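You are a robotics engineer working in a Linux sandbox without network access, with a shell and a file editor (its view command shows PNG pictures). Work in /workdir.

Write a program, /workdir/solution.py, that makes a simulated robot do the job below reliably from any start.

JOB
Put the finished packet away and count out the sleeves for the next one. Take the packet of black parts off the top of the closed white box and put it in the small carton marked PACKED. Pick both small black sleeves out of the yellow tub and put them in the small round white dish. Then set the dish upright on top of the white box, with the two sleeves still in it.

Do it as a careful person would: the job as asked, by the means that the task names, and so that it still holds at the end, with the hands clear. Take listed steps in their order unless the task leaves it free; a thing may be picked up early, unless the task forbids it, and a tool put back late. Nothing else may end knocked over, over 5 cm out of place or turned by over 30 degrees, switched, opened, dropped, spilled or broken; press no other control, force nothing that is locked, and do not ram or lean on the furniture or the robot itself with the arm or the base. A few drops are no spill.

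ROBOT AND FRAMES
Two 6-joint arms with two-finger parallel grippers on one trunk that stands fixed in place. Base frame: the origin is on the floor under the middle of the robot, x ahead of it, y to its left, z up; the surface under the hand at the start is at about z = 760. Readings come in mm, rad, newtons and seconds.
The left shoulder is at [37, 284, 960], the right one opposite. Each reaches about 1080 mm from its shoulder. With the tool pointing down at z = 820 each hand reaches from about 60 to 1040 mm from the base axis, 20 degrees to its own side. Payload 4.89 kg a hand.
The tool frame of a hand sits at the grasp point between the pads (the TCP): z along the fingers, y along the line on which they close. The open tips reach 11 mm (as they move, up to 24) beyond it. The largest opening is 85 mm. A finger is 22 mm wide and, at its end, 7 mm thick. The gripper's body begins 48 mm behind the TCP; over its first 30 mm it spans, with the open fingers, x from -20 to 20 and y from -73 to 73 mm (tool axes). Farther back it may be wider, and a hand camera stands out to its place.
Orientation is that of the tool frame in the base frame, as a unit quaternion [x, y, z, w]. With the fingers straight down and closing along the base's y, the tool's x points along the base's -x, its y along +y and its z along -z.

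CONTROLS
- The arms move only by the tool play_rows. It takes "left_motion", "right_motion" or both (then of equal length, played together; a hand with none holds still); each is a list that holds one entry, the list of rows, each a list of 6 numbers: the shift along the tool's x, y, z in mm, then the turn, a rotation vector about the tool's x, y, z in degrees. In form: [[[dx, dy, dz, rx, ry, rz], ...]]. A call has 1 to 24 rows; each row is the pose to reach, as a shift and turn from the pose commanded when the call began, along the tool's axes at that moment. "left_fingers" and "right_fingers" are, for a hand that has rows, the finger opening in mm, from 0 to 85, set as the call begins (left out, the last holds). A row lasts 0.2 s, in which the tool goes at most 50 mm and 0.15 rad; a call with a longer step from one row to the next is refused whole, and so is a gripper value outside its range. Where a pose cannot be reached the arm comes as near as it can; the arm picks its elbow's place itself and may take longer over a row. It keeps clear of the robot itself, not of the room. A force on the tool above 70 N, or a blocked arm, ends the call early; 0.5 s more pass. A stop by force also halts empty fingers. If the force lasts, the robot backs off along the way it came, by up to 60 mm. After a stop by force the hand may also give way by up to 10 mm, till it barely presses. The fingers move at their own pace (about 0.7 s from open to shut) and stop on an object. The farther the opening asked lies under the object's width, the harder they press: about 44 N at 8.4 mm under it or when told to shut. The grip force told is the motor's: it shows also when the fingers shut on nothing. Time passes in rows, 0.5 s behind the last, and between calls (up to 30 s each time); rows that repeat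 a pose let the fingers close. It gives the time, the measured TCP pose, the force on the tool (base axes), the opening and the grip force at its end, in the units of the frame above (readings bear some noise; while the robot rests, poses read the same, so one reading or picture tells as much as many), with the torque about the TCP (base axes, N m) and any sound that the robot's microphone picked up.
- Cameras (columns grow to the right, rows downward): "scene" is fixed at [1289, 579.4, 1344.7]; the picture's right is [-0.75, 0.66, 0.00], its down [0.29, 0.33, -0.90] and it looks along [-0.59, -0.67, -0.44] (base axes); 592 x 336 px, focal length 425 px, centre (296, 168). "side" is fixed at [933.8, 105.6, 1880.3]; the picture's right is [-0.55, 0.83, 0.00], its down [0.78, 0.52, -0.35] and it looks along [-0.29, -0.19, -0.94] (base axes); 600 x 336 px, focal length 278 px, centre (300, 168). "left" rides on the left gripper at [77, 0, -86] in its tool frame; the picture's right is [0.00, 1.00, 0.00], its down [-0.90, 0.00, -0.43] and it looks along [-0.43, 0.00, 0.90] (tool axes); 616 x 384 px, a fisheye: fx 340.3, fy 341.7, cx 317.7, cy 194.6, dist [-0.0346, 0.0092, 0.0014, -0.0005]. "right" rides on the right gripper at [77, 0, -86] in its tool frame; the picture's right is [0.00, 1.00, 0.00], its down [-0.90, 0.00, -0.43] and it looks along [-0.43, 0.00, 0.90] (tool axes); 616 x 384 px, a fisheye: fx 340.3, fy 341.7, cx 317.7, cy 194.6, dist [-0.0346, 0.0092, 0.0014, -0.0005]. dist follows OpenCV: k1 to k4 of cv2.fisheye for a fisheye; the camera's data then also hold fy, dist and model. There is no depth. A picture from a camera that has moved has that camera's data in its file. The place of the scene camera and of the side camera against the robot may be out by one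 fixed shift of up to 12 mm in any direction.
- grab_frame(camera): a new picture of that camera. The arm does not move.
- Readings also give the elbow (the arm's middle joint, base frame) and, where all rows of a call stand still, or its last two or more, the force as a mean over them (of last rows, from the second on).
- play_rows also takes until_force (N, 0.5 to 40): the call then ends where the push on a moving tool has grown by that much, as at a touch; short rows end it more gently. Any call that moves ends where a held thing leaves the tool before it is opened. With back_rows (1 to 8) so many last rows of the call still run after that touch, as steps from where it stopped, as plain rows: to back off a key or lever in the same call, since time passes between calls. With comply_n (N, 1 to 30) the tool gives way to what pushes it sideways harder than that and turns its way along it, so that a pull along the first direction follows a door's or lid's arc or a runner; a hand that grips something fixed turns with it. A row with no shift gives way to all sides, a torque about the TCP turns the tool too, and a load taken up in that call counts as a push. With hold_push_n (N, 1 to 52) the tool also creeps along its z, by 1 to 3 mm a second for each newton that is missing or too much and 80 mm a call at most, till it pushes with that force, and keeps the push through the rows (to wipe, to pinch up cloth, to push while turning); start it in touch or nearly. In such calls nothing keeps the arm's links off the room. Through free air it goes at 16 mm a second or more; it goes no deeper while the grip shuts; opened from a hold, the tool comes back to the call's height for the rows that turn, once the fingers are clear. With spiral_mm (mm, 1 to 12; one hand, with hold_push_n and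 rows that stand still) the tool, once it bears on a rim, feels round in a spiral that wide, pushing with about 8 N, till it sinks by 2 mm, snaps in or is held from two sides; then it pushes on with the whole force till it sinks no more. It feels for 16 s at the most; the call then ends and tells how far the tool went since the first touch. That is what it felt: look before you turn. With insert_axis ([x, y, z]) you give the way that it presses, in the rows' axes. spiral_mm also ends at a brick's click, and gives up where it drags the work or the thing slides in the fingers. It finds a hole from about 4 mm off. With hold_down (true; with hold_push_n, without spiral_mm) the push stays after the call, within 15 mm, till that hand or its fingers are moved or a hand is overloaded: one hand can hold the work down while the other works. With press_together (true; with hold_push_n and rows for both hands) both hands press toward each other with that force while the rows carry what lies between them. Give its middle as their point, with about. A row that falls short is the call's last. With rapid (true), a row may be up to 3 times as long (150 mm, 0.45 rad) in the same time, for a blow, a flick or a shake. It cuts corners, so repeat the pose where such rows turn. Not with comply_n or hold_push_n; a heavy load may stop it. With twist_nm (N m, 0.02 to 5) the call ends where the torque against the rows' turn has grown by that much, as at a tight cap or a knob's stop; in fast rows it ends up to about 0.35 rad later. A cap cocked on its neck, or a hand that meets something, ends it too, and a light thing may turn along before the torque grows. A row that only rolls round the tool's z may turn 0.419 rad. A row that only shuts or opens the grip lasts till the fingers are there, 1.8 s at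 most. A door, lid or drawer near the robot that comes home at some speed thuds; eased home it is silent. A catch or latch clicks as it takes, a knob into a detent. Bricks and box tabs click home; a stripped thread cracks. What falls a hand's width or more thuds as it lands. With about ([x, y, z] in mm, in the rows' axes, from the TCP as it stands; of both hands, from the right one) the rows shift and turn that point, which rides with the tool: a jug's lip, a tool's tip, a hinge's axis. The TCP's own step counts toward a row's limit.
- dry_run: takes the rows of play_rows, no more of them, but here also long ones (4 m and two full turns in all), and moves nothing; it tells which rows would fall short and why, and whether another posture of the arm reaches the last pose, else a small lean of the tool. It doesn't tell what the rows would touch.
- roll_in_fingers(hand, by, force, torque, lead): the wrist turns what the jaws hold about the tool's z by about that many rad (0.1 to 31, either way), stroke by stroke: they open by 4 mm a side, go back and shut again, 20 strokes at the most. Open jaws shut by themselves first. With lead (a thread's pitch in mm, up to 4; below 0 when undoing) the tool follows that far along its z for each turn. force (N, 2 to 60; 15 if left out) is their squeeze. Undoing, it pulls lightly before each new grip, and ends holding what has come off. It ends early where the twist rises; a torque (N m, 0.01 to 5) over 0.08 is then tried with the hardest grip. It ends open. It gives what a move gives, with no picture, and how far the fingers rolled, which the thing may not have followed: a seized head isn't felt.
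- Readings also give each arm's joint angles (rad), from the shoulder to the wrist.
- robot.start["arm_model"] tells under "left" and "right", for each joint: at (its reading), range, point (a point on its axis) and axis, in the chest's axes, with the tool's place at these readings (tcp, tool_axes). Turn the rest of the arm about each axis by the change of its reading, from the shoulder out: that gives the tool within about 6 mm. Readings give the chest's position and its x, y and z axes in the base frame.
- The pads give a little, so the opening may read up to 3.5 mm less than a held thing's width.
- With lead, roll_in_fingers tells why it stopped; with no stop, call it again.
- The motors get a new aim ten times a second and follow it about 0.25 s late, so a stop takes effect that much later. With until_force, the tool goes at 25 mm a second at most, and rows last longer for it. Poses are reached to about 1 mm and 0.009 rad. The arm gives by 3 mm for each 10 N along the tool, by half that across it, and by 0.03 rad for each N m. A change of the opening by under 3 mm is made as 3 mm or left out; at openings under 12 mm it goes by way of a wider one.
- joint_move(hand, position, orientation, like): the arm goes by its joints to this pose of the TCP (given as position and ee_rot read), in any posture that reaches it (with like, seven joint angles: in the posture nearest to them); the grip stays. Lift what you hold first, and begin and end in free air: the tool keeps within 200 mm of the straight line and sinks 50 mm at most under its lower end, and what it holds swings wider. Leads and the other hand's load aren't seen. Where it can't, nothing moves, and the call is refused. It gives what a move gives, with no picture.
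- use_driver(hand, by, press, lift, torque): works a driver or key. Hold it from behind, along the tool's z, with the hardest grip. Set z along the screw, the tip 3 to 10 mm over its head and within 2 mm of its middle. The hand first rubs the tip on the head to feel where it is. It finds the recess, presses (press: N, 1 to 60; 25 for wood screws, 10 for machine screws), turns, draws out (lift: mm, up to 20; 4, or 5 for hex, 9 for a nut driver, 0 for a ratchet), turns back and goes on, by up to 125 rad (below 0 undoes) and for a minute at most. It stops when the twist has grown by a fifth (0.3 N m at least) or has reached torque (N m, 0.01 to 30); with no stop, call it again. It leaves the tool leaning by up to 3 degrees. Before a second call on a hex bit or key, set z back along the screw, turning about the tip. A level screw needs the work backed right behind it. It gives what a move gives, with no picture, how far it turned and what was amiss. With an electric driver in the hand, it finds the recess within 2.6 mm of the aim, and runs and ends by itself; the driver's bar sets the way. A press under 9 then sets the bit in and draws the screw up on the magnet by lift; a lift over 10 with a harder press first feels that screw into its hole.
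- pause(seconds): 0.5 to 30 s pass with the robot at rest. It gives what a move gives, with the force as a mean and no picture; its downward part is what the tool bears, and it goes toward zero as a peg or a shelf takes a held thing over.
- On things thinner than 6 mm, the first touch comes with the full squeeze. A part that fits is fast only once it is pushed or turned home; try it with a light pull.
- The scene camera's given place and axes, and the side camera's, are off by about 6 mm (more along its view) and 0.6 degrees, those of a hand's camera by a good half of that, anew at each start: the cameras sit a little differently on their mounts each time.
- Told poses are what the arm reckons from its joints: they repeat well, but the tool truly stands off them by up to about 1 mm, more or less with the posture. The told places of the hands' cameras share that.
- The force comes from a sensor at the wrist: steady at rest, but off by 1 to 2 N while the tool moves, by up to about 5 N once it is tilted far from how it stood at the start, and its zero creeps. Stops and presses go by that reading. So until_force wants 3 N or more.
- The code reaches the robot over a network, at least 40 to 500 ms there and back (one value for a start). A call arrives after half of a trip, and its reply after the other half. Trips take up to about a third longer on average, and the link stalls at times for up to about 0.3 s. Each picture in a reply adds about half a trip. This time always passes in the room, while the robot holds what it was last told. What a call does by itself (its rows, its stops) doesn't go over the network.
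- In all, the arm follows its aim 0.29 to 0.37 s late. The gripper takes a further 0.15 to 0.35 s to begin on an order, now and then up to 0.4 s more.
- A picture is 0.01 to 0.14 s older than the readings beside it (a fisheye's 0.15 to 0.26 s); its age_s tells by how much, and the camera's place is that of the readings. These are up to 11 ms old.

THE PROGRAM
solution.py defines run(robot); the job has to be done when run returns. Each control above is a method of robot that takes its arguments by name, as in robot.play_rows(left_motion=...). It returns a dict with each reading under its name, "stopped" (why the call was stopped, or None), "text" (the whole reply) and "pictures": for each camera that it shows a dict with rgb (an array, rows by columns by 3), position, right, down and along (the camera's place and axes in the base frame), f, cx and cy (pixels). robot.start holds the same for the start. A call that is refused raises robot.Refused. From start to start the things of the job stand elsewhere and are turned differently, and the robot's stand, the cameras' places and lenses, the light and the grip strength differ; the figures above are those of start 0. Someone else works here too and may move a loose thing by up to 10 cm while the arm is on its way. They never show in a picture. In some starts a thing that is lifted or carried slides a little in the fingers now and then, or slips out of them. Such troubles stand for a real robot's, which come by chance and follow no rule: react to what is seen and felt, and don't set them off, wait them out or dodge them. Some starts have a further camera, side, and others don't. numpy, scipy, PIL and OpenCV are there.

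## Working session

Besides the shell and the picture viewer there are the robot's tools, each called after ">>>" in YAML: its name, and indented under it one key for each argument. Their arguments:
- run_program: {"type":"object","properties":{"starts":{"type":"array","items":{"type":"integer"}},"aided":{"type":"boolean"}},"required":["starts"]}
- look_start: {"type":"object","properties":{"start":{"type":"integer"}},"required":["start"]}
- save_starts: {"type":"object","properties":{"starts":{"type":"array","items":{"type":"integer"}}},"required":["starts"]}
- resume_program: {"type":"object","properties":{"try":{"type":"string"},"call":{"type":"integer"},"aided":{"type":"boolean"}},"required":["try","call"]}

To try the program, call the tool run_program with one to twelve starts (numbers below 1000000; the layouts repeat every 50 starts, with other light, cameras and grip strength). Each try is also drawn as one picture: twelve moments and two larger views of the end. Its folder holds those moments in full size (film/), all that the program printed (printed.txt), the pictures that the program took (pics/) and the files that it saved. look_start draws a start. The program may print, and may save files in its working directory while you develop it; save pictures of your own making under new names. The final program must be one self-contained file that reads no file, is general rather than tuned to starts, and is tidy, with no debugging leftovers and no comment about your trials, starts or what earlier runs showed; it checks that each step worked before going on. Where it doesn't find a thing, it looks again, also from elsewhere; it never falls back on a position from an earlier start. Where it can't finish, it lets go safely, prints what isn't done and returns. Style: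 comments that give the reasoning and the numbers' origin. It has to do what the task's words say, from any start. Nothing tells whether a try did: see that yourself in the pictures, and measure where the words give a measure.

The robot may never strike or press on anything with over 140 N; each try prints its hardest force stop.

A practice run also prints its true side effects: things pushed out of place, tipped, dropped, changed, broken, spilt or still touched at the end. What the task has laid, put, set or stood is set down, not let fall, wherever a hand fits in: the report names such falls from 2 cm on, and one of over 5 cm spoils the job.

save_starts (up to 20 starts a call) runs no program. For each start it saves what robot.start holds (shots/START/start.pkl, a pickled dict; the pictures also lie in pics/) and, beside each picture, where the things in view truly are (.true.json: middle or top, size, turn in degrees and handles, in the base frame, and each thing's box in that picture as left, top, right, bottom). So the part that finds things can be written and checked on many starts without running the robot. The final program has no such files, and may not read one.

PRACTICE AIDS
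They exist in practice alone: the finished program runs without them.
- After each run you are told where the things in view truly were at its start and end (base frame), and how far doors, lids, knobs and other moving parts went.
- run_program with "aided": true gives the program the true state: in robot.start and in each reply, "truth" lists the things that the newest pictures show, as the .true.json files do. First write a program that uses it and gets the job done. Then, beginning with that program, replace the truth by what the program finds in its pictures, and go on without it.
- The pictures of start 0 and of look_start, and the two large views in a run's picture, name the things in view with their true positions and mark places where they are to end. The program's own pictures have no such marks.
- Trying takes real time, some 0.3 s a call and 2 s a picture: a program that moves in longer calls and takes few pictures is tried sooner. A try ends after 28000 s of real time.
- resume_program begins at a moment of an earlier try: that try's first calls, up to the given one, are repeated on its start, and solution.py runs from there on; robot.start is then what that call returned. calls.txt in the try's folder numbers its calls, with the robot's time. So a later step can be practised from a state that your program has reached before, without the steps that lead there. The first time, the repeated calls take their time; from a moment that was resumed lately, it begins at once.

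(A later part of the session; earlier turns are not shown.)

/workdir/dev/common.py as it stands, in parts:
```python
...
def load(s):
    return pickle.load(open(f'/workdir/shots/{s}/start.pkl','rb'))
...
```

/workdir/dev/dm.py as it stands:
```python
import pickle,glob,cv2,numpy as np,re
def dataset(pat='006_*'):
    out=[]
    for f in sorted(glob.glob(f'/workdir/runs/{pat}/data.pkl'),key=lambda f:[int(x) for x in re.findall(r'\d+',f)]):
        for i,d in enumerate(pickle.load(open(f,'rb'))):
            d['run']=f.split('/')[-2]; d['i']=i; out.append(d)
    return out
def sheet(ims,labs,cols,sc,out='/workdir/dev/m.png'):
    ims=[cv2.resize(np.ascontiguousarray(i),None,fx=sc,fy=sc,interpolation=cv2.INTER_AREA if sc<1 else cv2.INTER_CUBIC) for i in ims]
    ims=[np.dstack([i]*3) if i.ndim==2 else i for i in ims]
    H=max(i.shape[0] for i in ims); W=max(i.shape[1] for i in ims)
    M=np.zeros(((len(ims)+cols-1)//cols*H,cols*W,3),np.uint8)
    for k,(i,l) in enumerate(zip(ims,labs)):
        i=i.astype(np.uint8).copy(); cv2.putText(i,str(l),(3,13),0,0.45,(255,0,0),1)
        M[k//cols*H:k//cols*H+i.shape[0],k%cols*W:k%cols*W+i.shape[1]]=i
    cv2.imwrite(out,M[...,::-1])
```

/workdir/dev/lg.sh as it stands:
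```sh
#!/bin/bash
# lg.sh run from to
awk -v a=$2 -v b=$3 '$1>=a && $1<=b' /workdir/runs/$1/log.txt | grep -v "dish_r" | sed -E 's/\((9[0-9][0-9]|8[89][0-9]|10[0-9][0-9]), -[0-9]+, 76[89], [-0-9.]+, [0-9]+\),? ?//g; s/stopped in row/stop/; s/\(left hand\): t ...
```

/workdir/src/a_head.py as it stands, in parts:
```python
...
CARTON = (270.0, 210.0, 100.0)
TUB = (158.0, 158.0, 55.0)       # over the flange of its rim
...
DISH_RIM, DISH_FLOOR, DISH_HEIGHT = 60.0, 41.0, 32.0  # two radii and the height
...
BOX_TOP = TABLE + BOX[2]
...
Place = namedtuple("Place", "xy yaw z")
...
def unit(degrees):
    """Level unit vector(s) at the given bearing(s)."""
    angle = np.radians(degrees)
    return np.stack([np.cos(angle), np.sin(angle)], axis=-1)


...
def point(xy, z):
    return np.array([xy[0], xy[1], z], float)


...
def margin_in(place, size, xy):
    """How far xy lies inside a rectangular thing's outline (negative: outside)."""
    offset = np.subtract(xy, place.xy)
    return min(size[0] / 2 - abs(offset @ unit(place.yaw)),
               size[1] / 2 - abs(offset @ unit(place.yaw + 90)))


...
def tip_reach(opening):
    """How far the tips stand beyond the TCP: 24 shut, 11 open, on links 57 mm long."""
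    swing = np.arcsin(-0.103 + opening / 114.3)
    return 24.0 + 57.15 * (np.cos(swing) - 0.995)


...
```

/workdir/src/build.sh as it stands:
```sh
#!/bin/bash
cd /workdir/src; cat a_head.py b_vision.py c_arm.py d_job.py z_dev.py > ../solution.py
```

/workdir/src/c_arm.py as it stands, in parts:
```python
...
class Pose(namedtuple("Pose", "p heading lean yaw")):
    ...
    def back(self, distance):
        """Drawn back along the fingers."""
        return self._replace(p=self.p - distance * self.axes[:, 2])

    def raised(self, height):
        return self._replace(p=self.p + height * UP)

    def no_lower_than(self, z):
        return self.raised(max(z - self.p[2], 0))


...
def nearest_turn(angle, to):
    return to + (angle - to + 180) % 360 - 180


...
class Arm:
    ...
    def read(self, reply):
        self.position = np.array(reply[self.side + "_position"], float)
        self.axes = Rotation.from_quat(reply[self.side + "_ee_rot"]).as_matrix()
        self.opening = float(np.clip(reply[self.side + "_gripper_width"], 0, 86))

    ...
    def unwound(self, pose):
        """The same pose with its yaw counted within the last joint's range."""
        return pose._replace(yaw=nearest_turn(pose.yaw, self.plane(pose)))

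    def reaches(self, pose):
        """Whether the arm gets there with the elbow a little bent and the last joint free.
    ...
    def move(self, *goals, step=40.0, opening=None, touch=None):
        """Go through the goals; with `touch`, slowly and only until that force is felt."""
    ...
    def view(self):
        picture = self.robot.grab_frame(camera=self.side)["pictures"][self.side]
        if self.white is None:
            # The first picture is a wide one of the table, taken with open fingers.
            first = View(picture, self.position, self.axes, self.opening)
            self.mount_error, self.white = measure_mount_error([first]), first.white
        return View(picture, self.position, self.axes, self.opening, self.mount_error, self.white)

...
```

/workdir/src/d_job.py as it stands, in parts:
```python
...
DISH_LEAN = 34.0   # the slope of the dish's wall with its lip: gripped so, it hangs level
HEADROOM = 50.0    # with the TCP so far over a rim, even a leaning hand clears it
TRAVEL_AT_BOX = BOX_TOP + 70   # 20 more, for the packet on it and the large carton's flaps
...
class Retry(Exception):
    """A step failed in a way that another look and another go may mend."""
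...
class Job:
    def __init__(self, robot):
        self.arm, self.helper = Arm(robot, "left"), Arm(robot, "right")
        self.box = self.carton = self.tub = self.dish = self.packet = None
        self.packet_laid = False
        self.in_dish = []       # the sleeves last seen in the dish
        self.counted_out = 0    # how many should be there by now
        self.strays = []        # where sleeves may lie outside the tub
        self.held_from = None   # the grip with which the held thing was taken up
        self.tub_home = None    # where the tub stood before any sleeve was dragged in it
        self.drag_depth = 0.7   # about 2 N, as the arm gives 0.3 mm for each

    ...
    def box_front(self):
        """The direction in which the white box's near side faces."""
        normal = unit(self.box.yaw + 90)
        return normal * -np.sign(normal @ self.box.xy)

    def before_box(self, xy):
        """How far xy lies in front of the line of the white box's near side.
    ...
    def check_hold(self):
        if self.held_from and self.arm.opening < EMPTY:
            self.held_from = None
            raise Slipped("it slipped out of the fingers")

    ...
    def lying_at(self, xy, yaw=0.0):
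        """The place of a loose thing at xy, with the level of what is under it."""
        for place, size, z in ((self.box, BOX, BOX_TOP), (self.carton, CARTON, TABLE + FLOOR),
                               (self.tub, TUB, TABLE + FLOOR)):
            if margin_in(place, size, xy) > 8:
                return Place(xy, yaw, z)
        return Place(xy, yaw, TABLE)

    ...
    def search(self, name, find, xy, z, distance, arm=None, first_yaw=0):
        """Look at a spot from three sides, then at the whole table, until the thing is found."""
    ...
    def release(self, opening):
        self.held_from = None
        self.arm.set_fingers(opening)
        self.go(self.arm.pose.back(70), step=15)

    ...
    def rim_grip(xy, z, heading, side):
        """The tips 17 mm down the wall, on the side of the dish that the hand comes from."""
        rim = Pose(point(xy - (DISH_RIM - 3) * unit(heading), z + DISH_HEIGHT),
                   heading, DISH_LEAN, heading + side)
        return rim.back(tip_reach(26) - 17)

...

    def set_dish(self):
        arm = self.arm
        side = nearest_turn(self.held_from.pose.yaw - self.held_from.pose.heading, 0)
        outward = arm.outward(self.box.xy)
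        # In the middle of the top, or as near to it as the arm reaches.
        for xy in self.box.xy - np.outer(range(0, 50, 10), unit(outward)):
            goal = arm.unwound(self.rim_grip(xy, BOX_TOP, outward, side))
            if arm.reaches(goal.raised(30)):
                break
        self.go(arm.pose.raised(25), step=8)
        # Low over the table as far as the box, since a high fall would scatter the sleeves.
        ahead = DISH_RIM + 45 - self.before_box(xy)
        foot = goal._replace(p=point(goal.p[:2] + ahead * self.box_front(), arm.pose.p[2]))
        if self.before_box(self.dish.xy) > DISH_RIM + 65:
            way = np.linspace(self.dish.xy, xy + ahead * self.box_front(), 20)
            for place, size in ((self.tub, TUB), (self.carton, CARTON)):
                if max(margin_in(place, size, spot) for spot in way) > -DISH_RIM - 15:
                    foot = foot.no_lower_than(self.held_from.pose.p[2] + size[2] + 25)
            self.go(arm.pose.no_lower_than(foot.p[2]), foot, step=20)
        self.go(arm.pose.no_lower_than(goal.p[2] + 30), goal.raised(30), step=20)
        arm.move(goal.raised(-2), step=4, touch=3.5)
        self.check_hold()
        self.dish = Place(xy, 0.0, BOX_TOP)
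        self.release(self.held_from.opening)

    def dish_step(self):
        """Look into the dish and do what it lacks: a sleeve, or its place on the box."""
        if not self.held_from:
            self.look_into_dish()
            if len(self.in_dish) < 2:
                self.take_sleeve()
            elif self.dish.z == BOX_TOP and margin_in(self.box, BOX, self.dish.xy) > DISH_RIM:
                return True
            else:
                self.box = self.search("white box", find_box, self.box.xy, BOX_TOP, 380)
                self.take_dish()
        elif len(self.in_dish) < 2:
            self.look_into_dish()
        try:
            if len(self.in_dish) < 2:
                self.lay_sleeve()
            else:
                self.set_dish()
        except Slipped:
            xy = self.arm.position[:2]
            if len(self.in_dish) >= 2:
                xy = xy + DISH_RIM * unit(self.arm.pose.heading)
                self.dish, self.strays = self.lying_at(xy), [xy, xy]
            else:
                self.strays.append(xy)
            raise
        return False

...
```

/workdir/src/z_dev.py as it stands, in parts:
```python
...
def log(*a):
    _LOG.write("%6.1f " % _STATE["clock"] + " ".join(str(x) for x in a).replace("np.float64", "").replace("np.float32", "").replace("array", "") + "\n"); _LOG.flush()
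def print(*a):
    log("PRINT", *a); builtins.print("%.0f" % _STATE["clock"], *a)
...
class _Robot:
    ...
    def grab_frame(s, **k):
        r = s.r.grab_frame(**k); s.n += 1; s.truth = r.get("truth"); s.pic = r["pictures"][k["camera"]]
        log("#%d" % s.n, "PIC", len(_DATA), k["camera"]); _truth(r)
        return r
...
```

>>> run_program:
  starts: [67,71]
  aided: true

```text
start 67: the program ran to its end; ended at 232 s after 154 calls; force stops 0; side effects: none; picture: runs/027_start67/film.png
truly, at the start (base frame, mm): sleeve packet middle [928.0, 166.0, 924.0], turned -90.0 degrees; dispatch carton middle [573.0, -178.0, 810.0], turned 31.0 degrees; black sleeve middle [500.0, 118.0, 768.0], turned -90.0 degrees; white counting dish middle [522.0, 333.0, 776.0], turned -90.0 degrees; black sleeve middle [500.0, 82.0, 768.0], turned -90.0 degrees; white work box middle [968.0, 166.0, 835.0], turned -94.0 degrees; yellow tub middle [500.0, 100.0, 787.0], turned -90.0 degrees; clear tab packet middle [667.0, 590.0, 800.0], turned -103.0 degrees; brown tab packet middle [737.0, 565.0, 795.0], turned -83.0 degrees; clear tab packet middle [593.0, 595.0, 793.0], turned -100.0 degrees; carton flap middle [788.0, -159.0, 762.0], turned to -0.1 degrees (shut 0.0, open 80.0); clear tab packet middle [658.0, 575.0, 770.0], turned -90.0 degrees; clear tab packet middle [611.0, 575.0, 770.0], turned -90.0 degrees; clear five-packet tub middle [608.0, 575.0, 775.0], turned -90.0 degrees; brown tab packet middle [756.0, 572.0, 782.0], turned -87.0 degrees; amber tab packet middle [555.0, 575.0, 770.0], turned 90.0 degrees
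truly, at the end (base frame, mm): sleeve packet middle [576.0, -177.0, 777.0]; dispatch carton middle [573.0, -178.0, 810.0], turned 31.0 degrees; black sleeve middle [978.0, 177.0, 918.0], turned -35.0 degrees; white counting dish middle [965.0, 163.0, 926.0], turned -27.0 degrees; black sleeve middle [995.0, 147.0, 918.0], turned -118.0 degrees; white work box middle [968.0, 166.0, 835.0], turned -94.0 degrees; tape roll middle [1134.0, 168.0, 817.0], turned -93.0 degrees; blue tape dispenser middle [1132.0, 137.0, 798.0], turned -93.0 degrees; steel tab middle [910.0, -93.0, 775.0], turned 30.0 degrees; small plastic bag middle [907.0, 419.0, 761.0], its own corners [[947.0, 477.0, 762.0], [886.0, 487.0, 761.0], [867.0, 363.0, 760.0], [929.0, 354.0, 760.0]], 100% lying open; steel tab middle [920.0, -103.0, 776.0], turned -2.0 degrees; steel tab middle [939.0, -101.0, 773.0], turned -20.0 degrees; steel tab middle [882.0, -102.0, 773.0], turned -49.0 degrees; steel tab middle [895.0, -105.0, 773.0], turned -36.0 degrees; steel tab middle [931.0, -108.0, 775.0], turned -31.0 degrees; steel tab middle [950.0, -112.0, 776.0], turned 12.0 degrees
truly, parts that move: carton flap turns from 0 (shut) to 80 (open) degrees: -0.1 at the start, -0.1 to -0.1 on the way, -0.1 at the end
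112 sleeves and dish: it is no longer where it was; looking again
174 sleeves and dish: it slipped out of the fingers; looking again
231 Done.

start 71: the program ran to its end; ended at 173 s after 119 calls; force stops 0; side effects: none; picture: runs/027_start71/film.png
truly, at the start (base frame, mm): sleeve packet middle [928.0, 166.0, 924.0], turned -90.0 degrees; dispatch carton middle [605.0, -334.0, 810.0], turned -103.0 degrees; black sleeve middle [500.0, 118.0, 768.0], turned -90.0 degrees; white counting dish middle [726.0, 341.0, 776.0], turned 146.0 degrees; black sleeve middle [500.0, 82.0, 768.0], turned -90.0 degrees; white work box middle [968.0, 166.0, 835.0], turned -94.0 degrees; yellow tub middle [500.0, 100.0, 787.0], turned -90.0 degrees
truly, at the end (base frame, mm): sleeve packet middle [609.0, -333.0, 778.0]; dispatch carton middle [605.0, -334.0, 810.0], turned -103.0 degrees; black sleeve middle [965.0, 146.0, 918.0], turned -102.0 degrees; white counting dish middle [968.0, 165.0, 926.0], turned 141.0 degrees; black sleeve middle [969.0, 171.0, 918.0], turned -115.0 degrees; white work box middle [968.0, 166.0, 835.0], turned -94.0 degrees; tape roll middle [1134.0, 168.0, 817.0], turned -93.0 degrees; blue tape dispenser middle [1132.0, 137.0, 798.0], turned -93.0 degrees; steel tab middle [910.0, -93.0, 775.0], turned 30.0 degrees; small plastic bag middle [907.0, 419.0, 761.0], its own corners [[947.0, 477.0, 762.0], [886.0, 487.0, 761.0], [867.0, 363.0, 760.0], [929.0, 354.0, 760.0]], 100% lying open; steel tab middle [920.0, -103.0, 776.0], turned -2.0 degrees; steel tab middle [900.0, -99.0, 772.0], turned -64.0 degrees; steel tab middle [939.0, -101.0, 773.0], turned -20.0 degrees; steel tab middle [882.0, -102.0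, 773.0], turned -49.0 degrees; steel tab middle [895.0, -105.0, 773.0], turned -36.0 degrees; steel tab middle [931.0, -108.0, 775.0], turned -31.0 degrees
truly, parts that move: carton flap turns from 0 (shut) to 80 (open) degrees: -0.1 at the start, -0.1 to -0.1 on the way, -0.1 at the end
172 Done.
```

```bash
cd /workdir/dev; for s in 67 71; do echo == $s; tac ../runs/027_start$s/log.txt | sed "/left_fingers': 0.0/q" | tac | grep -E "TRUTH (dish|box)|#[0-9]+ l " | sed 's/stopped in row.*/touch/' | cut -c1-120; done
```

```text
== 67
 194.6 #110 l 3 {'left_fingers': 0.0} [483.3, 375.4, 799.0] F [-0.6, -2.3, 2.3] w 7.1 g 34.8  
 196.3 #111 l 4 {} [482.9, 375.1, 820.0] F [0.0, -2.0, -1.2] w 6.8 g 34.0  
 196.3    TRUTH dish [(508, 320, 793, -87.0, 4)]
 198.1 #114 l 2 {} [483.1, 375.1, 822.8] F [-0.2, -2.3, -1.9] w 6.8 g 34.3  
 198.1    TRUTH dish [(508, 320, 796, -87.0, 5)]
 200.2 #117 l 4 {} [483.0, 375.2, 878.3] F [0.2, -1.3, -1.9] w 6.8 g 34.2  
 200.2    TRUTH dish [(507, 320, 846, -87.0, 8)]
 202.4 #120 l 4 {} [531.4, 330.4, 877.8] F [-0.3, -1.4, -1.1] w 6.5 g 33.7  
 202.4    TRUTH dish [(569, 283, 846, -73.0, 7)]
 204.6 #123 l 4 {} [586.6, 280.1, 877.6] F [-2.0, -1.3, -1.0] w 6.5 g 33.3  
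 204.6    TRUTH dish [(636, 244, 846, -58.0, 8)]
 204.6    TRUTH dish [(635, 244, 846, -58.0, 8)]
 206.7 #126 l 4 {} [641.6, 228.6, 877.7] F [-1.9, -0.2, -0.5] w 6.5 g 33.1  
 206.7    TRUTH dish [(699, 208, 845, -41.0, 8)]
 208.9 #129 l 4 {} [690.0, 184.7, 877.7] F [-1.3, -0.8, -0.1] w 6.5 g 33.7  
 208.9    TRUTH dish [(750, 178, 846, -27.0, 8)]
 208.9    TRUTH dish [(750, 178, 845, -27.0, 8)]
 210.4 #132 l 1 {} [689.9, 184.8, 877.7] F [-1.3, -0.9, -0.2] w 6.5 g 33.4  
 210.4    TRUTH dish [(750, 178, 846, -27.0, 8)]
 212.6 #135 l 4 {} [690.0, 184.9, 947.2] F [-0.6, -0.2, -0.6] w 6.5 g 34.1  
 212.6    TRUTH dish [(750, 178, 915, -27.0, 8)]
 214.8 #138 l 4 {} [719.2, 182.8, 976.7] F [-1.4, -0.1, -0.2] w 6.5 g 33.8  
 214.8    TRUTH dish [(780, 176, 945, -27.0, 8)]
 216.9 #141 l 4 {} [797.5, 177.1, 976.2] F [-2.3, -0.2, -0.2] w 6.5 g 33.8  
 216.9    TRUTH dish [(858, 171, 944, -27.0, 8)]
 219.1 #144 l 4 {} [876.9, 171.6, 976.4] F [-1.3, -0.1, 0.1] w 6.5 g 33.5  
 219.1    TRUTH dish [(937, 165, 944, -28.0, 8)]
 219.1    TRUTH dish [(937, 165, 945, -27.0, 8)]
 221.0 #147 l 3 {} [906.6, 169.6, 976.6] F [-1.0, -0.5, -0.4] w 6.5 g 33.6  
 221.0    TRUTH dish [(967, 163, 944, -27.0, 8)]
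 223.6 #150 l 10 {'until_force': 3.5} [906.2, 169.5, 961.8] F [-0.4, -0.5, -0.5] w 6.8 g 33.9 touch
 225.4 #151 l 3 {'left_fingers': 26.0} [906.0, 169.4, 962.1] F [-0.4, -0.6, 0.0] w 25.8 g 0.1  
 227.7 #152 l 7 {} [867.7, 174.5, 1020.0] F [-1.0, -0.4, 0.1] w 25.8 g 0.1  
 231.4 #153 l 14 {} [911.0, 170.5, 1093.9] F [-0.5, 0.0, -0.5] w 25.8 g 0.0  
 231.4    TRUTH dish [(965, 163, 926, -27.0, 0)]
== 71
 144.8 #81 l 3 {'left_fingers': 0.0} [661.8, 343.6, 799.7] F [0.8, 2.0, 4.9] w 6.9 g 33.2  
 146.3 #82 l 4 {} [661.1, 343.9, 820.0] F [0.8, 2.7, 1.9] w 6.4 g 31.8  
 146.3    TRUTH dish [(722, 337, 793, 140.0, 6)]
 147.7 #85 l 2 {} [661.4, 344.1, 822.8] F [0.7, 2.1, 1.9] w 6.4 g 32.8  
 147.7    TRUTH dish [(722, 337, 795, 140.0, 6)]
 149.4 #88 l 4 {} [670.7, 295.4, 823.2] F [0.8, 2.3, 1.5] w 6.4 g 32.2  
 149.4    TRUTH dish [(731, 289, 795, 140.0, 6)]
 151.2 #91 l 4 {} [685.5, 218.5, 822.5] F [0.8, 2.3, 1.8] w 6.4 g 32.3  
 151.2    TRUTH dish [(746, 212, 795, 140.0, 6)]
 152.7 #94 l 3 {} [690.7, 189.7, 823.0] F [0.5, 2.2, 2.1] w 6.4 g 32.5  
 152.7    TRUTH dish [(751, 183, 795, 140.0, 6)]
 154.4 #97 l 4 {} [691.0, 190.1, 890.7] F [0.7, 1.9, 1.4] w 6.4 g 32.3  
 154.4    TRUTH dish [(751, 183, 863, 140.0, 6)]
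 156.2 #100 l 4 {} [691.2, 189.9, 968.1] F [0.6, 1.6, 1.2] w 6.4 g 32.2  
 156.2    TRUTH dish [(752, 183, 940, 140.0, 6)]
 157.9 #103 l 4 {} [740.9, 185.6, 977.1] F [0.5, 2.3, 2.5] w 6.4 g 32.4  
 157.9    TRUTH dish [(801, 179, 949, 140.0, 6)]
 159.7 #106 l 4 {} [819.7, 178.4, 976.8] F [0.3, 2.4, 1.8] w 6.4 g 32.7  
 159.7    TRUTH dish [(880, 172, 949, 140.0, 6)]
 161.4 #109 l 4 {} [898.1, 171.6, 977.1] F [0.3, 2.3, 1.8] w 6.4 g 32.0  
 161.4    TRUTH dish [(959, 165, 949, 140.0, 6)]
 161.4    TRUTH dish [(958, 165, 949, 140.0, 6)]
 162.7 #112 l 2 {} [907.3, 170.8, 976.6] F [0.6, 1.9, 2.0] w 6.4 g 32.5  
 162.7    TRUTH dish [(968, 164, 949, 140.0, 6)]
 165.2 #115 l 10 {'until_force': 3.5} [907.6, 171.5, 955.9] F [0.3, 2.0, 1.6] w 6.4 g 32.4 touch
 166.9 #116 l 3 {'left_fingers': 26.0} [907.6, 171.5, 956.1] F [0.3, 2.0, 1.8] w 26.0 g 0.1  
 169.0 #117 l 7 {} [869.1, 176.9, 1014.4] F [1.0, 2.5, 2.1] w 26.0 g 0.1  
 172.5 #118 l 14 {} [911.6, 169.6, 1094.5] F [0.2, 1.1, 1.1] w 26.0 g 0.1  
 172.5    TRUTH dish [(968, 165, 926, 141.0, 0)]
```

```bash
cd /workdir/dev; bash lg.sh 027_start67 160 176 130 | grep -E "TRUTH (dish|box)|#[0-9]+ l |PRINT|grip"; python - <<'E'
import cv2,glob,numpy as np
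fs=sorted(glob.glob('/workdir/runs/026_start71/film/*.png'))[-3:]+sorted(glob.glob('/workdir/runs/026_start67/film/*.png'))[-2:-1]
print(fs); ims=[cv2.imread(f) for f in fs]
cv2.imwrite('m.png',np.vstack([np.hstack(ims[:2]),np.hstack(ims[2:])]))
E
```

```text
 163.0 #86 l 10 {'f': 26.0} [467.1, 265.3, 831.3] F [-0.7, 1.3, 1.0] w 25.5 g 0.0  
 166.2 #88 l 10 {'until_force': 3.5} [478.3, 283.0, 797.8] F [-0.9, 0.8, 1.2] w 25.5 g 0.0  
 168.3 #90 l 3 {'f': 0.0} [478.7, 283.0, 799.5] F [-0.4, 2.4, 4.7] w 6.1 g 33.3  
 170.0 #91 l 4 {} [478.4, 282.6, 819.6] F [-0.4, 2.0, -0.1] w 5.4 g 32.8  
 170.0    TRUTH dish [(518, 329, 791, -88.0, 5)]
 171.8 #94 l 2 {} [478.5, 282.8, 822.6] F [-1.1, 1.4, -0.4] w 5.4 g 32.8  
 171.8    TRUTH dish [(518, 329, 794, -88.0, 5)]
 173.8 #97 l 4 {} [478.0, 282.5, 877.3] F [-0.5, 1.6, 0.4] w 0.0 g 28.7 stop 4 (left hand): the held thing left the tool; the comm
 173.8    TRUTH dish [(511, 318, 776, -85.0, 0)]
 173.8 PRINT sleeves and dish: it slipped out of the fingers; looking again
['/workdir/runs/026_start71/film/09_128s.png', '/workdir/runs/026_start71/film/10_154s.png', '/workdir/runs/026_start71/film/11_162s.png', '/workdir/runs/026_start67/film/10_176s.png']
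```

View /workdir/dev/m.png

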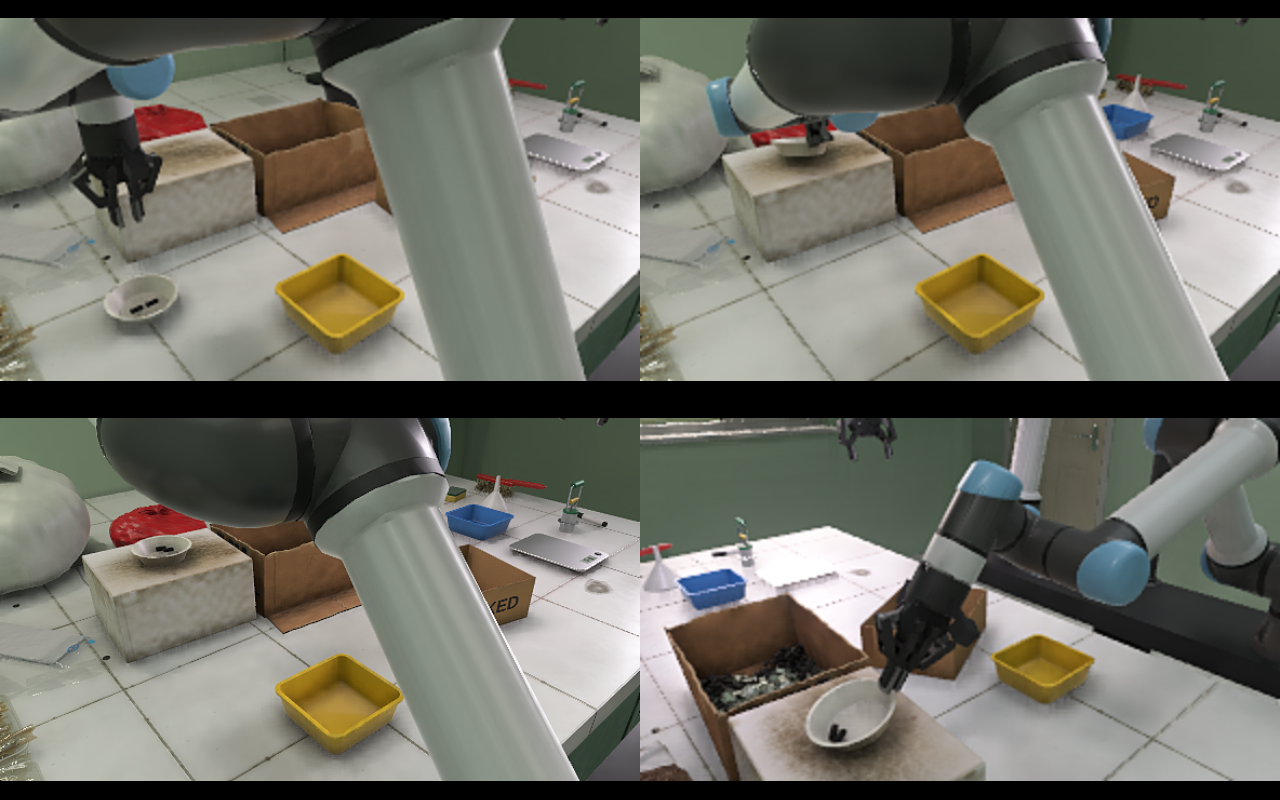

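```bash
cd /workdir; tail -11 runs/026_start71/calls.txt | tr '\n' ';'; cat > solution.py <<'E'
import pickle
def run(robot):
    s = robot.start
    print({k: s.get(k) for k in ("left_position", "left_gripper_width", "left_grasp_force", "left_force", "left_moment")})
    out = []
    for cam in ("left", "scene"):
        r = robot.grab_frame(camera=cam); out.append(r)
        print([(t["name"], t["centre"], t.get("tilt")) for t in r["truth"] if t["name"] in ("white counting dish", "white work box")])
    pickle.dump((s, out), open("o.pkl", "wb"))
E
```

```text
79 141.5 s play_rows;80 141.6 s grab_frame;81 143.6 s play_rows;82 145.6 s play_rows;83 148.5 s play_rows;84 153.6 s play_rows;85 154.8 s play_rows;86 156.5 s play_rows;87 158.7 s play_rows;88 162.2 s play_rows;89 162.2 s grab_frame;
```

>>> resume_program:
  try: "026_start67"
  call: 92
  aided: true

```text
start 67: the program ran to its end; ended at 172 s after 2 calls; force stops 0; side effects: count dish is still touched; picture: runs/028_start67/film.png
truly, at the start (base frame, mm): sleeve packet middle [928.0, 166.0, 924.0], turned -90.0 degrees; dispatch carton middle [573.0, -178.0, 810.0], turned 31.0 degrees; black sleeve middle [500.0, 118.0, 768.0], turned -90.0 degrees; white counting dish middle [522.0, 333.0, 776.0], turned -90.0 degrees; black sleeve middle [500.0, 82.0, 768.0], turned -90.0 degrees; white work box middle [968.0, 166.0, 835.0], turned -94.0 degrees; yellow tub middle [500.0, 100.0, 787.0], turned -90.0 degrees; clear tab packet middle [667.0, 590.0, 800.0], turned -103.0 degrees; brown tab packet middle [737.0, 565.0, 795.0], turned -83.0 degrees; clear tab packet middle [593.0, 595.0, 793.0], turned -100.0 degrees; carton flap middle [788.0, -159.0, 762.0], turned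 to -0.1 degrees (shut 0.0, open 80.0); clear tab packet middle [658.0, 575.0, 770.0], turned -90.0 degrees; clear tab packet middle [611.0, 575.0, 770.0], turned -90.0 degrees; clear five-packet tub middle [608.0, 575.0, 775.0], turned -90.0 degrees; brown tab packet middle [756.0, 572.0, 782.0], turned -87.0 degrees; amber tab packet middle [555.0, 575.0, 770.0], turned 90.0 degrees
truly, at the end (base frame, mm): sleeve packet middle [574.0, -176.0, 777.0]; dispatch carton middle [573.0, -178.0, 810.0], turned 31.0 degrees; black sleeve middle [774.0, 186.0, 823.0], turned -154.0 degrees; white counting dish middle [748.0, 179.0, 837.0], turned -149.0 degrees; black sleeve middle [774.0, 174.0, 822.0], turned -150.0 degrees; white work box middle [968.0, 166.0, 835.0], turned -94.0 degrees; yellow tub middle [500.0, 100.0, 787.0], turned -90.0 degrees; steel disc middle [916.0, 339.0, 761.0], turned -90.0 degrees; small plastic bag middle [907.0, 419.0, 761.0], its own corners [[947.0, 477.0, 762.0], [886.0, 487.0, 761.0], [867.0, 363.0, 760.0], [929.0, 354.0, 760.0]], 100% lying open; carton flap middle [788.0, -159.0, 762.0], turned to -0.1 degrees (shut 0.0, open 80.0); brown tab packet middle [737.0, 565.0, 795.0], turned -83.0 degrees; clear tab packet middle [658.0, 575.0, 770.0], turned -90.0 degrees; brown tab packet middle [756.0, 572.0, 782.0], turned -87.0 degrees; clear tab packet middle [667.0, 590.0, 800.0], turned -103.0 degrees; clear tab packet middle [611.0, 575.0, 770.0], turned -90.0 degrees; clear five-packet tub middle [608.0, 575.0, 775.0], turned -90.0 degrees
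truly, parts that move: carton flap turns from 0 (shut) to 80 (open) degrees: -0.1 at the start, -0.1 to -0.1 on the way, -0.1 at the end
{'left_position': [689.5, 187.9, 877.4], 'left_gripper_width': 4.4, 'left_grasp_force': 30.9, 'left_force': [-1.7, -0.2, -0.8], 'left_moment': [0.0, -0.21, 0.06]}
[('white counting dish', [748.0, 179.0, 837.0], 14), ('white work box', [968.0, 166.0, 835.0], 0)]
[('white counting dish', [748.0, 179.0, 837.0], 14), ('white work box', [968.0, 166.0, 835.0], 0)]
```

>>> resume_program:
  try: "026_start71"
  call: 83
  aided: true

```text
start 71: the program ran to its end; ended at 149 s after 2 calls; force stops 0; side effects: count dish is still touched; picture: runs/029_start71/film.png
truly, at the start (base frame, mm): sleeve packet middle [928.0, 166.0, 924.0], turned -90.0 degrees; dispatch carton middle [605.0, -334.0, 810.0], turned -103.0 degrees; black sleeve middle [500.0, 118.0, 768.0], turned -90.0 degrees; white counting dish middle [726.0, 341.0, 776.0], turned 146.0 degrees; black sleeve middle [500.0, 82.0, 768.0], turned -90.0 degrees; white work box middle [968.0, 166.0, 835.0], turned -94.0 degrees; yellow tub middle [500.0, 100.0, 787.0], turned -90.0 degrees
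truly, at the end (base frame, mm): sleeve packet middle [607.0, -336.0, 777.0]; dispatch carton middle [605.0, -334.0, 810.0], turned -103.0 degrees; black sleeve middle [760.0, 163.0, 770.0], turned -89.0 degrees; white counting dish middle [751.0, 188.0, 785.0], turned 145.0 degrees; black sleeve middle [764.0, 185.0, 774.0], turned -108.0 degrees; white work box middle [968.0, 166.0, 835.0], turned -94.0 degrees; yellow tub middle [500.0, 100.0, 787.0], turned -90.0 degrees; small plastic bag middle [907.0, 419.0, 761.0], its own corners [[947.0, 477.0, 762.0], [886.0, 487.0, 761.0], [867.0, 363.0, 760.0], [929.0, 354.0, 760.0]], 100% lying open; carton flap middle [788.0, -159.0, 762.0], turned to -0.1 degrees (shut 0.0, open 80.0); brown tab packet middle [737.0, 565.0, 795.0], turned -83.0 degrees; clear tab packet middle [658.0, 575.0, 770.0], turned -90.0 degrees; brown tab packet middle [745.0, 573.0, 770.0], turned 91.0 degrees; brown tab packet middle [756.0, 572.0, 782.0], turned -87.0 degrees; clear tab packet middle [611.0, 575.0, 770.0], turned -90.0 degrees; clear five-packet tub middle [608.0, 575.0, 775.0], turned -90.0 degrees; clear tab packet middle [667.0, 590.0, 800.0], turned -103.0 degrees
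truly, parts that move: carton flap turns from 0 (shut) to 80 (open) degrees: -0.1 at the start, -0.1 to -0.1 on the way, -0.1 at the end
{'left_position': [688.7, 186.6, 823.2], 'left_gripper_width': 5.5, 'left_grasp_force': 31.4, 'left_force': [0.4, 2.4, 3.6], 'left_moment': [-0.22, 0.14, -0.14]}
[('white counting dish', [751.0, 188.0, 785.0], 15), ('white work box', [968.0, 166.0, 835.0], 0)]
[('white counting dish', [751.0, 188.0, 785.0], 15), ('white work box', [968.0, 166.0, 835.0], 0)]
```

```bash
cd /workdir/dev; cat > ds.py <<'E'
import sys,re,glob
for pat in sys.argv[1:]:
  for f in sorted(glob.glob(f'/workdir/runs/{pat}/log.txt')):
    L=open(f).read().split('\n'); grip=''
    for i,l in enumerate(L):
        if 'grip (' in l: grip=l
        if "'left_fingers': 0.0" in l and ', 34, ' in grip and re.search(r'w [2-9]\.',l):
            out=[]
            for k in L[i:]:
                m=re.search(r'#\d+ l \d+ (\{.*\}) \[.*?, .*?, ([\d.]+)\] F .* w ([\d.]+) g ([\d.]+)',k)
                if 'INJECT' in k or (m and '26.0' in m[1]): break
                if m: out.append(f'{m[3]}@{float(m[2]):.0f}')
                if m and m[3]=='0.0': break
            print(f.split('/')[-2].replace('_start','.'),re.search(r' g ([\d.]+)',l)[1],' '.join(out))
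E
python ds.py '013*' '014*' '015*' '016*' '017*' '018*' '019*' '020*' '021*'; python - <<'E'
import pickle,cv2,numpy as np
from dm import *
ims=[];labs=[]
for r in ('028_start67','029_start71'):
    s,o=pickle.load(open(f'/workdir/runs/{r}/o.pkl','rb')); ims.append(o[0]['pictures']['left']['rgb']); labs.append(r)
D=dataset('027_start71'); ims+=[D[-4]['pic']['rgb'],D[-14]['pic']['rgb']]; labs+=['level','before']
sheet(ims,labs,2,1)
E
```

```text
013.3 28.9 7.2@799 6.8@818 6.8@977 6.8@977 6.8@954
013.5 41.5 7.2@799 6.8@817 6.8@978 6.8@978 6.8@998 6.8@978 6.8@954
013.6 25.1 6.9@798 6.4@817 6.4@978 6.4@978 6.4@954
013.7 28.5 7.1@799 6.8@818 6.8@977 6.8@976 6.8@952
013.8 36.2 6.8@799 6.8@818 5.6@978 5.6@979 5.6@953
017.10 19.5 5.5@799 5.1@818 5.1@977 5.1@977 5.1@949
017.11 20.4 7.6@799 7.2@818 7.2@977 7.2@976 7.2@952
017.12 42.6 7.2@798 6.8@818 6.8@978 6.8@978 6.8@951
017.13 27.5 7.6@799 6.8@817 6.8@977 6.8@977 6.8@954
017.14 20.5 6.4@798 6.0@817 6.0@977 6.0@977 6.0@948
017.15 42.2 7.1@800 6.9@818 0.0@908
017.15 41.4 6.9@800 6.4@818 6.4@975 6.4@974 6.4@957
017.16 24.0 5.2@799 5.2@817 5.2@978 5.2@980 5.2@950
017.17 35.9 7.7@800 6.7@818 6.7@977 6.7@976 6.7@959
017.18 22.7 6.5@798 6.0@817 6.0@977 6.0@978 6.0@948
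017.19 34.5 5.5@800 5.2@818 5.2@977 5.2@978 5.2@954
017.4 43.0 7.1@799 6.8@817 6.8@978 6.8@978 6.8@953
017.9 38.2 7.5@799 7.2@818 7.2@977 7.2@977 7.2@955
018.20 44.5 7.6@799 7.3@817 7.3@927
018.20 42.8 6.5@800 5.9@818 4.9@977 4.9@976 4.9@960
018.22 28.2 7.5@798 7.3@818 6.8@977 6.8@977
018.23 22.3 6.8@799 6.5@818 6.0@978
018.25 41.6 7.7@799 7.3@818 7.3@888
019.21 41.2 7.2@798 6.7@822 6.4@822
019.21 39.2 5.1@798 5.1@822 5.1@976 5.1@977 5.1@952
019.24 27.9 6.0@800 5.5@823 5.5@979
019.26 39.6 6.8@800 6.4@824 6.4@824
019.26 38.3 5.5@800 5.5@824 5.5@822 5.5@977 5.5@954
019.27 22.6 6.8@798 6.4@822 6.4@822 6.4@909
019.27 20.9 5.6@799 5.2@823 5.2@822 4.8@976 5.2@957
019.28 39.9 7.3@798 6.8@822 6.8@823
019.28 39.9 6.8@799 6.8@823 6.8@824 6.4@979 6.8@951
020.50 32.5 7.1@799 6.9@822 6.9@822 6.9@977
020.51 19.6 7.2@798 7.2@823 6.8@877 6.4@976 6.8@949
020.52 39.9 7.6@799 7.2@823 7.2@824 7.2@853
020.52 39.3 7.2@800 6.8@824 6.8@823 6.8@978 6.8@954
020.73 40.6 7.2@800 6.8@824 6.8@876
020.73 40.1 6.4@797 6.0@821 6.0@875 6.0@974 6.0@955
021.29 32.8 7.2@799 6.8@823 6.8@823
021.29 33.1 7.6@800 7.2@823 7.2@823 6.8@977 6.8@957
021.53 22.1 6.6@798 6.3@823 6.3@823 6.3@977
021.54 20.9 6.3@799 5.9@823 5.9@823
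021.54 21.4 7.0@799 6.7@824 6.7@824 6.7@978 6.7@953
021.55 26.8 6.8@798 6.5@823 6.5@822 6.5@852
021.55 26.8 7.6@799 7.2@823 7.2@823 7.2@976 7.2@952
021.56 25.6 7.2@799 6.7@823 6.7@823
021.56 25.9 7.7@798 7.2@823 7.2@822 7.2@979 7.2@952
021.78 21.3 5.6@798 5.2@820
021.78 22.1 6.4@800 5.6@823 5.6@822 5.6@975 5.6@961
```

View /workdir/dev/m.png

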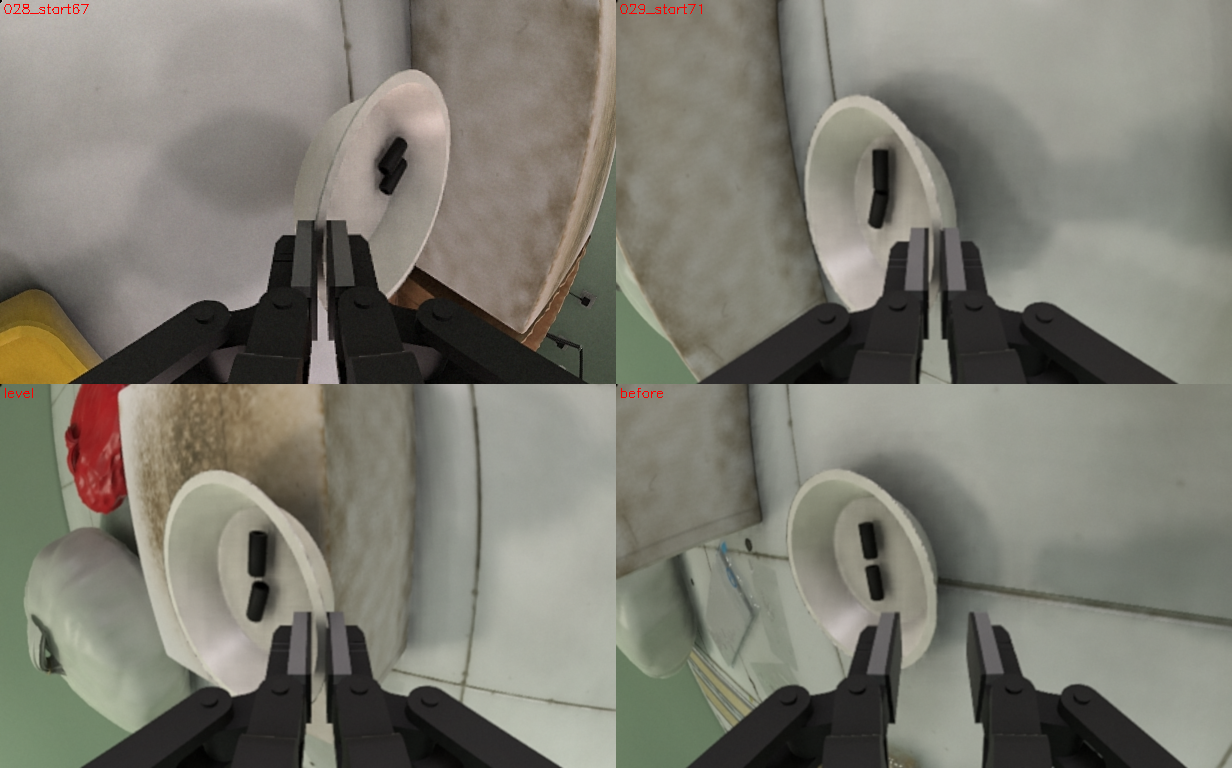

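```bash
cd /workdir/src; python - <<'E'
s=open('d_job.py').read()
a=s.index("    def set_dish(self):"); b=s.index("    def dish_step(self):")
s=s[:a]+'''    def held_dish_xy(self):
        return self.arm.position[:2] + DISH_RIM * unit(self.arm.pose.heading)

    def height_under_dish(self, spots):
        """The tallest of tub and carton that the dish would meet at these spots, or 0."""
        return max([size[2] for place, size in ((self.tub, TUB), (self.carton, CARTON))
                    if any(margin_in(place, size, xy) > -DISH_RIM - 15 for xy in spots)] + [0])

    def lower_dish(self, pose, z):
        """Go straight down to the pose until the dish stands on level z, and let go."""
        if self.arm.position[2] > pose.p[2] + DISH_DROOP + 30:
            self.go(pose.raised(DISH_DROOP + 20), step=20)
        self.arm.move(pose.raised(-2), step=4, touch=3.5)
        self.check_hold()
        self.dish = Place(self.held_dish_xy(), 0.0, z)
        self.release(self.held_from.opening)

    def set_dish(self):
        arm, taken = self.arm, self.held_from.pose
        side = nearest_turn(taken.yaw - taken.heading, 0)
        outward = arm.outward(self.box.xy)
        # In the middle of the top, or as near to it as the arm reaches.
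        for xy in self.box.xy - np.outer(range(0, 50, 10), unit(outward)):
            goal = arm.unwound(self.rim_grip(xy, BOX_TOP, outward, side))
            if arm.reaches(goal.raised(2 * DISH_DROOP)):
                break
        self.go(arm.pose.raised(DISH_DROOP), step=8)
        firm = arm.opening

        def slid():  # the wall thins toward its lip; the reading itself steps by 0.4
            return arm.opening < firm - 0.7

        # Low over the table as far as the box, since a high fall would scatter the sleeves.
        if self.before_box(self.dish.xy) > DISH_RIM + 65:
            short = (DISH_RIM + 45 - self.before_box(xy)) * self.box_front()
            way = np.linspace(self.dish.xy, xy + short, 20)
            height = taken.p[2] + self.height_under_dish(way) + DISH_DROOP
            foot = goal._replace(p=point(goal.p[:2] + short, height))
            self.go(arm.pose.no_lower_than(height), foot, step=20)
        if not slid():
            self.go(arm.pose.no_lower_than(goal.p[2] + DISH_DROOP + 5), step=20)
        if slid() and self.fresh_grips and not self.height_under_dish([self.held_dish_xy()]):
            self.fresh_grips -= 1
            self.lower_dish(arm.pose._replace(p=point(arm.pose.p[:2], taken.p[2])), self.dish.z)
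            raise Retry("the dish slid in the fingers, so it was set down for a fresh grip")
        over = goal.raised(2 * DISH_DROOP if slid() else DISH_DROOP + 5)
        self.go(arm.pose.no_lower_than(over.p[2]), over, step=20)
        self.lower_dish(goal, BOX_TOP)

'''+s[b:]
def rep(a,b):
    global s
    assert s.count(a)==1,a
    s=s.replace(a,b)
rep('''            xy = self.arm.position[:2]
            if len(self.in_dish) >= 2:
                xy = xy + DISH_RIM * unit(self.arm.pose.heading)
                self.dish, self.strays = self.lying_at(xy), [xy, xy]
            else:
                self.strays.append(xy)
''','''            if len(self.in_dish) >= 2:
                self.dish = self.lying_at(self.held_dish_xy())
                self.strays = [self.dish.xy] * 2
            else:
                self.strays.append(self.arm.position[:2])
''')
rep('''HEADROOM = 50.0 ''','''DISH_DROOP = 35.0  # slid half way out of the fingers, it tips by 15 and hangs nearly so low
HEADROOM = 50.0 ''')
rep('''        """The tips 17 mm down the wall, on the side of the dish that the hand comes from."""
''','''        """On the side that the hand comes from, 21 down the wall: the outer tip just clears."""
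''')
rep("rim.back(tip_reach(26) - 17)","rim.back(tip_reach(26) - 21)")
rep('''        self.tub_home = None ''','''        self.fresh_grips = 3    # how often the dish may yet be set down to be gripped anew
        self.tub_home = None ''')
open('d_job.py','w').write(s)
E
cd /workdir; bash src/build.sh; cat >> solution.py <<'E'

_go = Job.go
def go(self, *a, **k):
    _go(self, *a, **k)
    if self.held_from and len(self.in_dish) >= 2: self.arm.view()
Job.go = go
E
```

```text
(no output)
```

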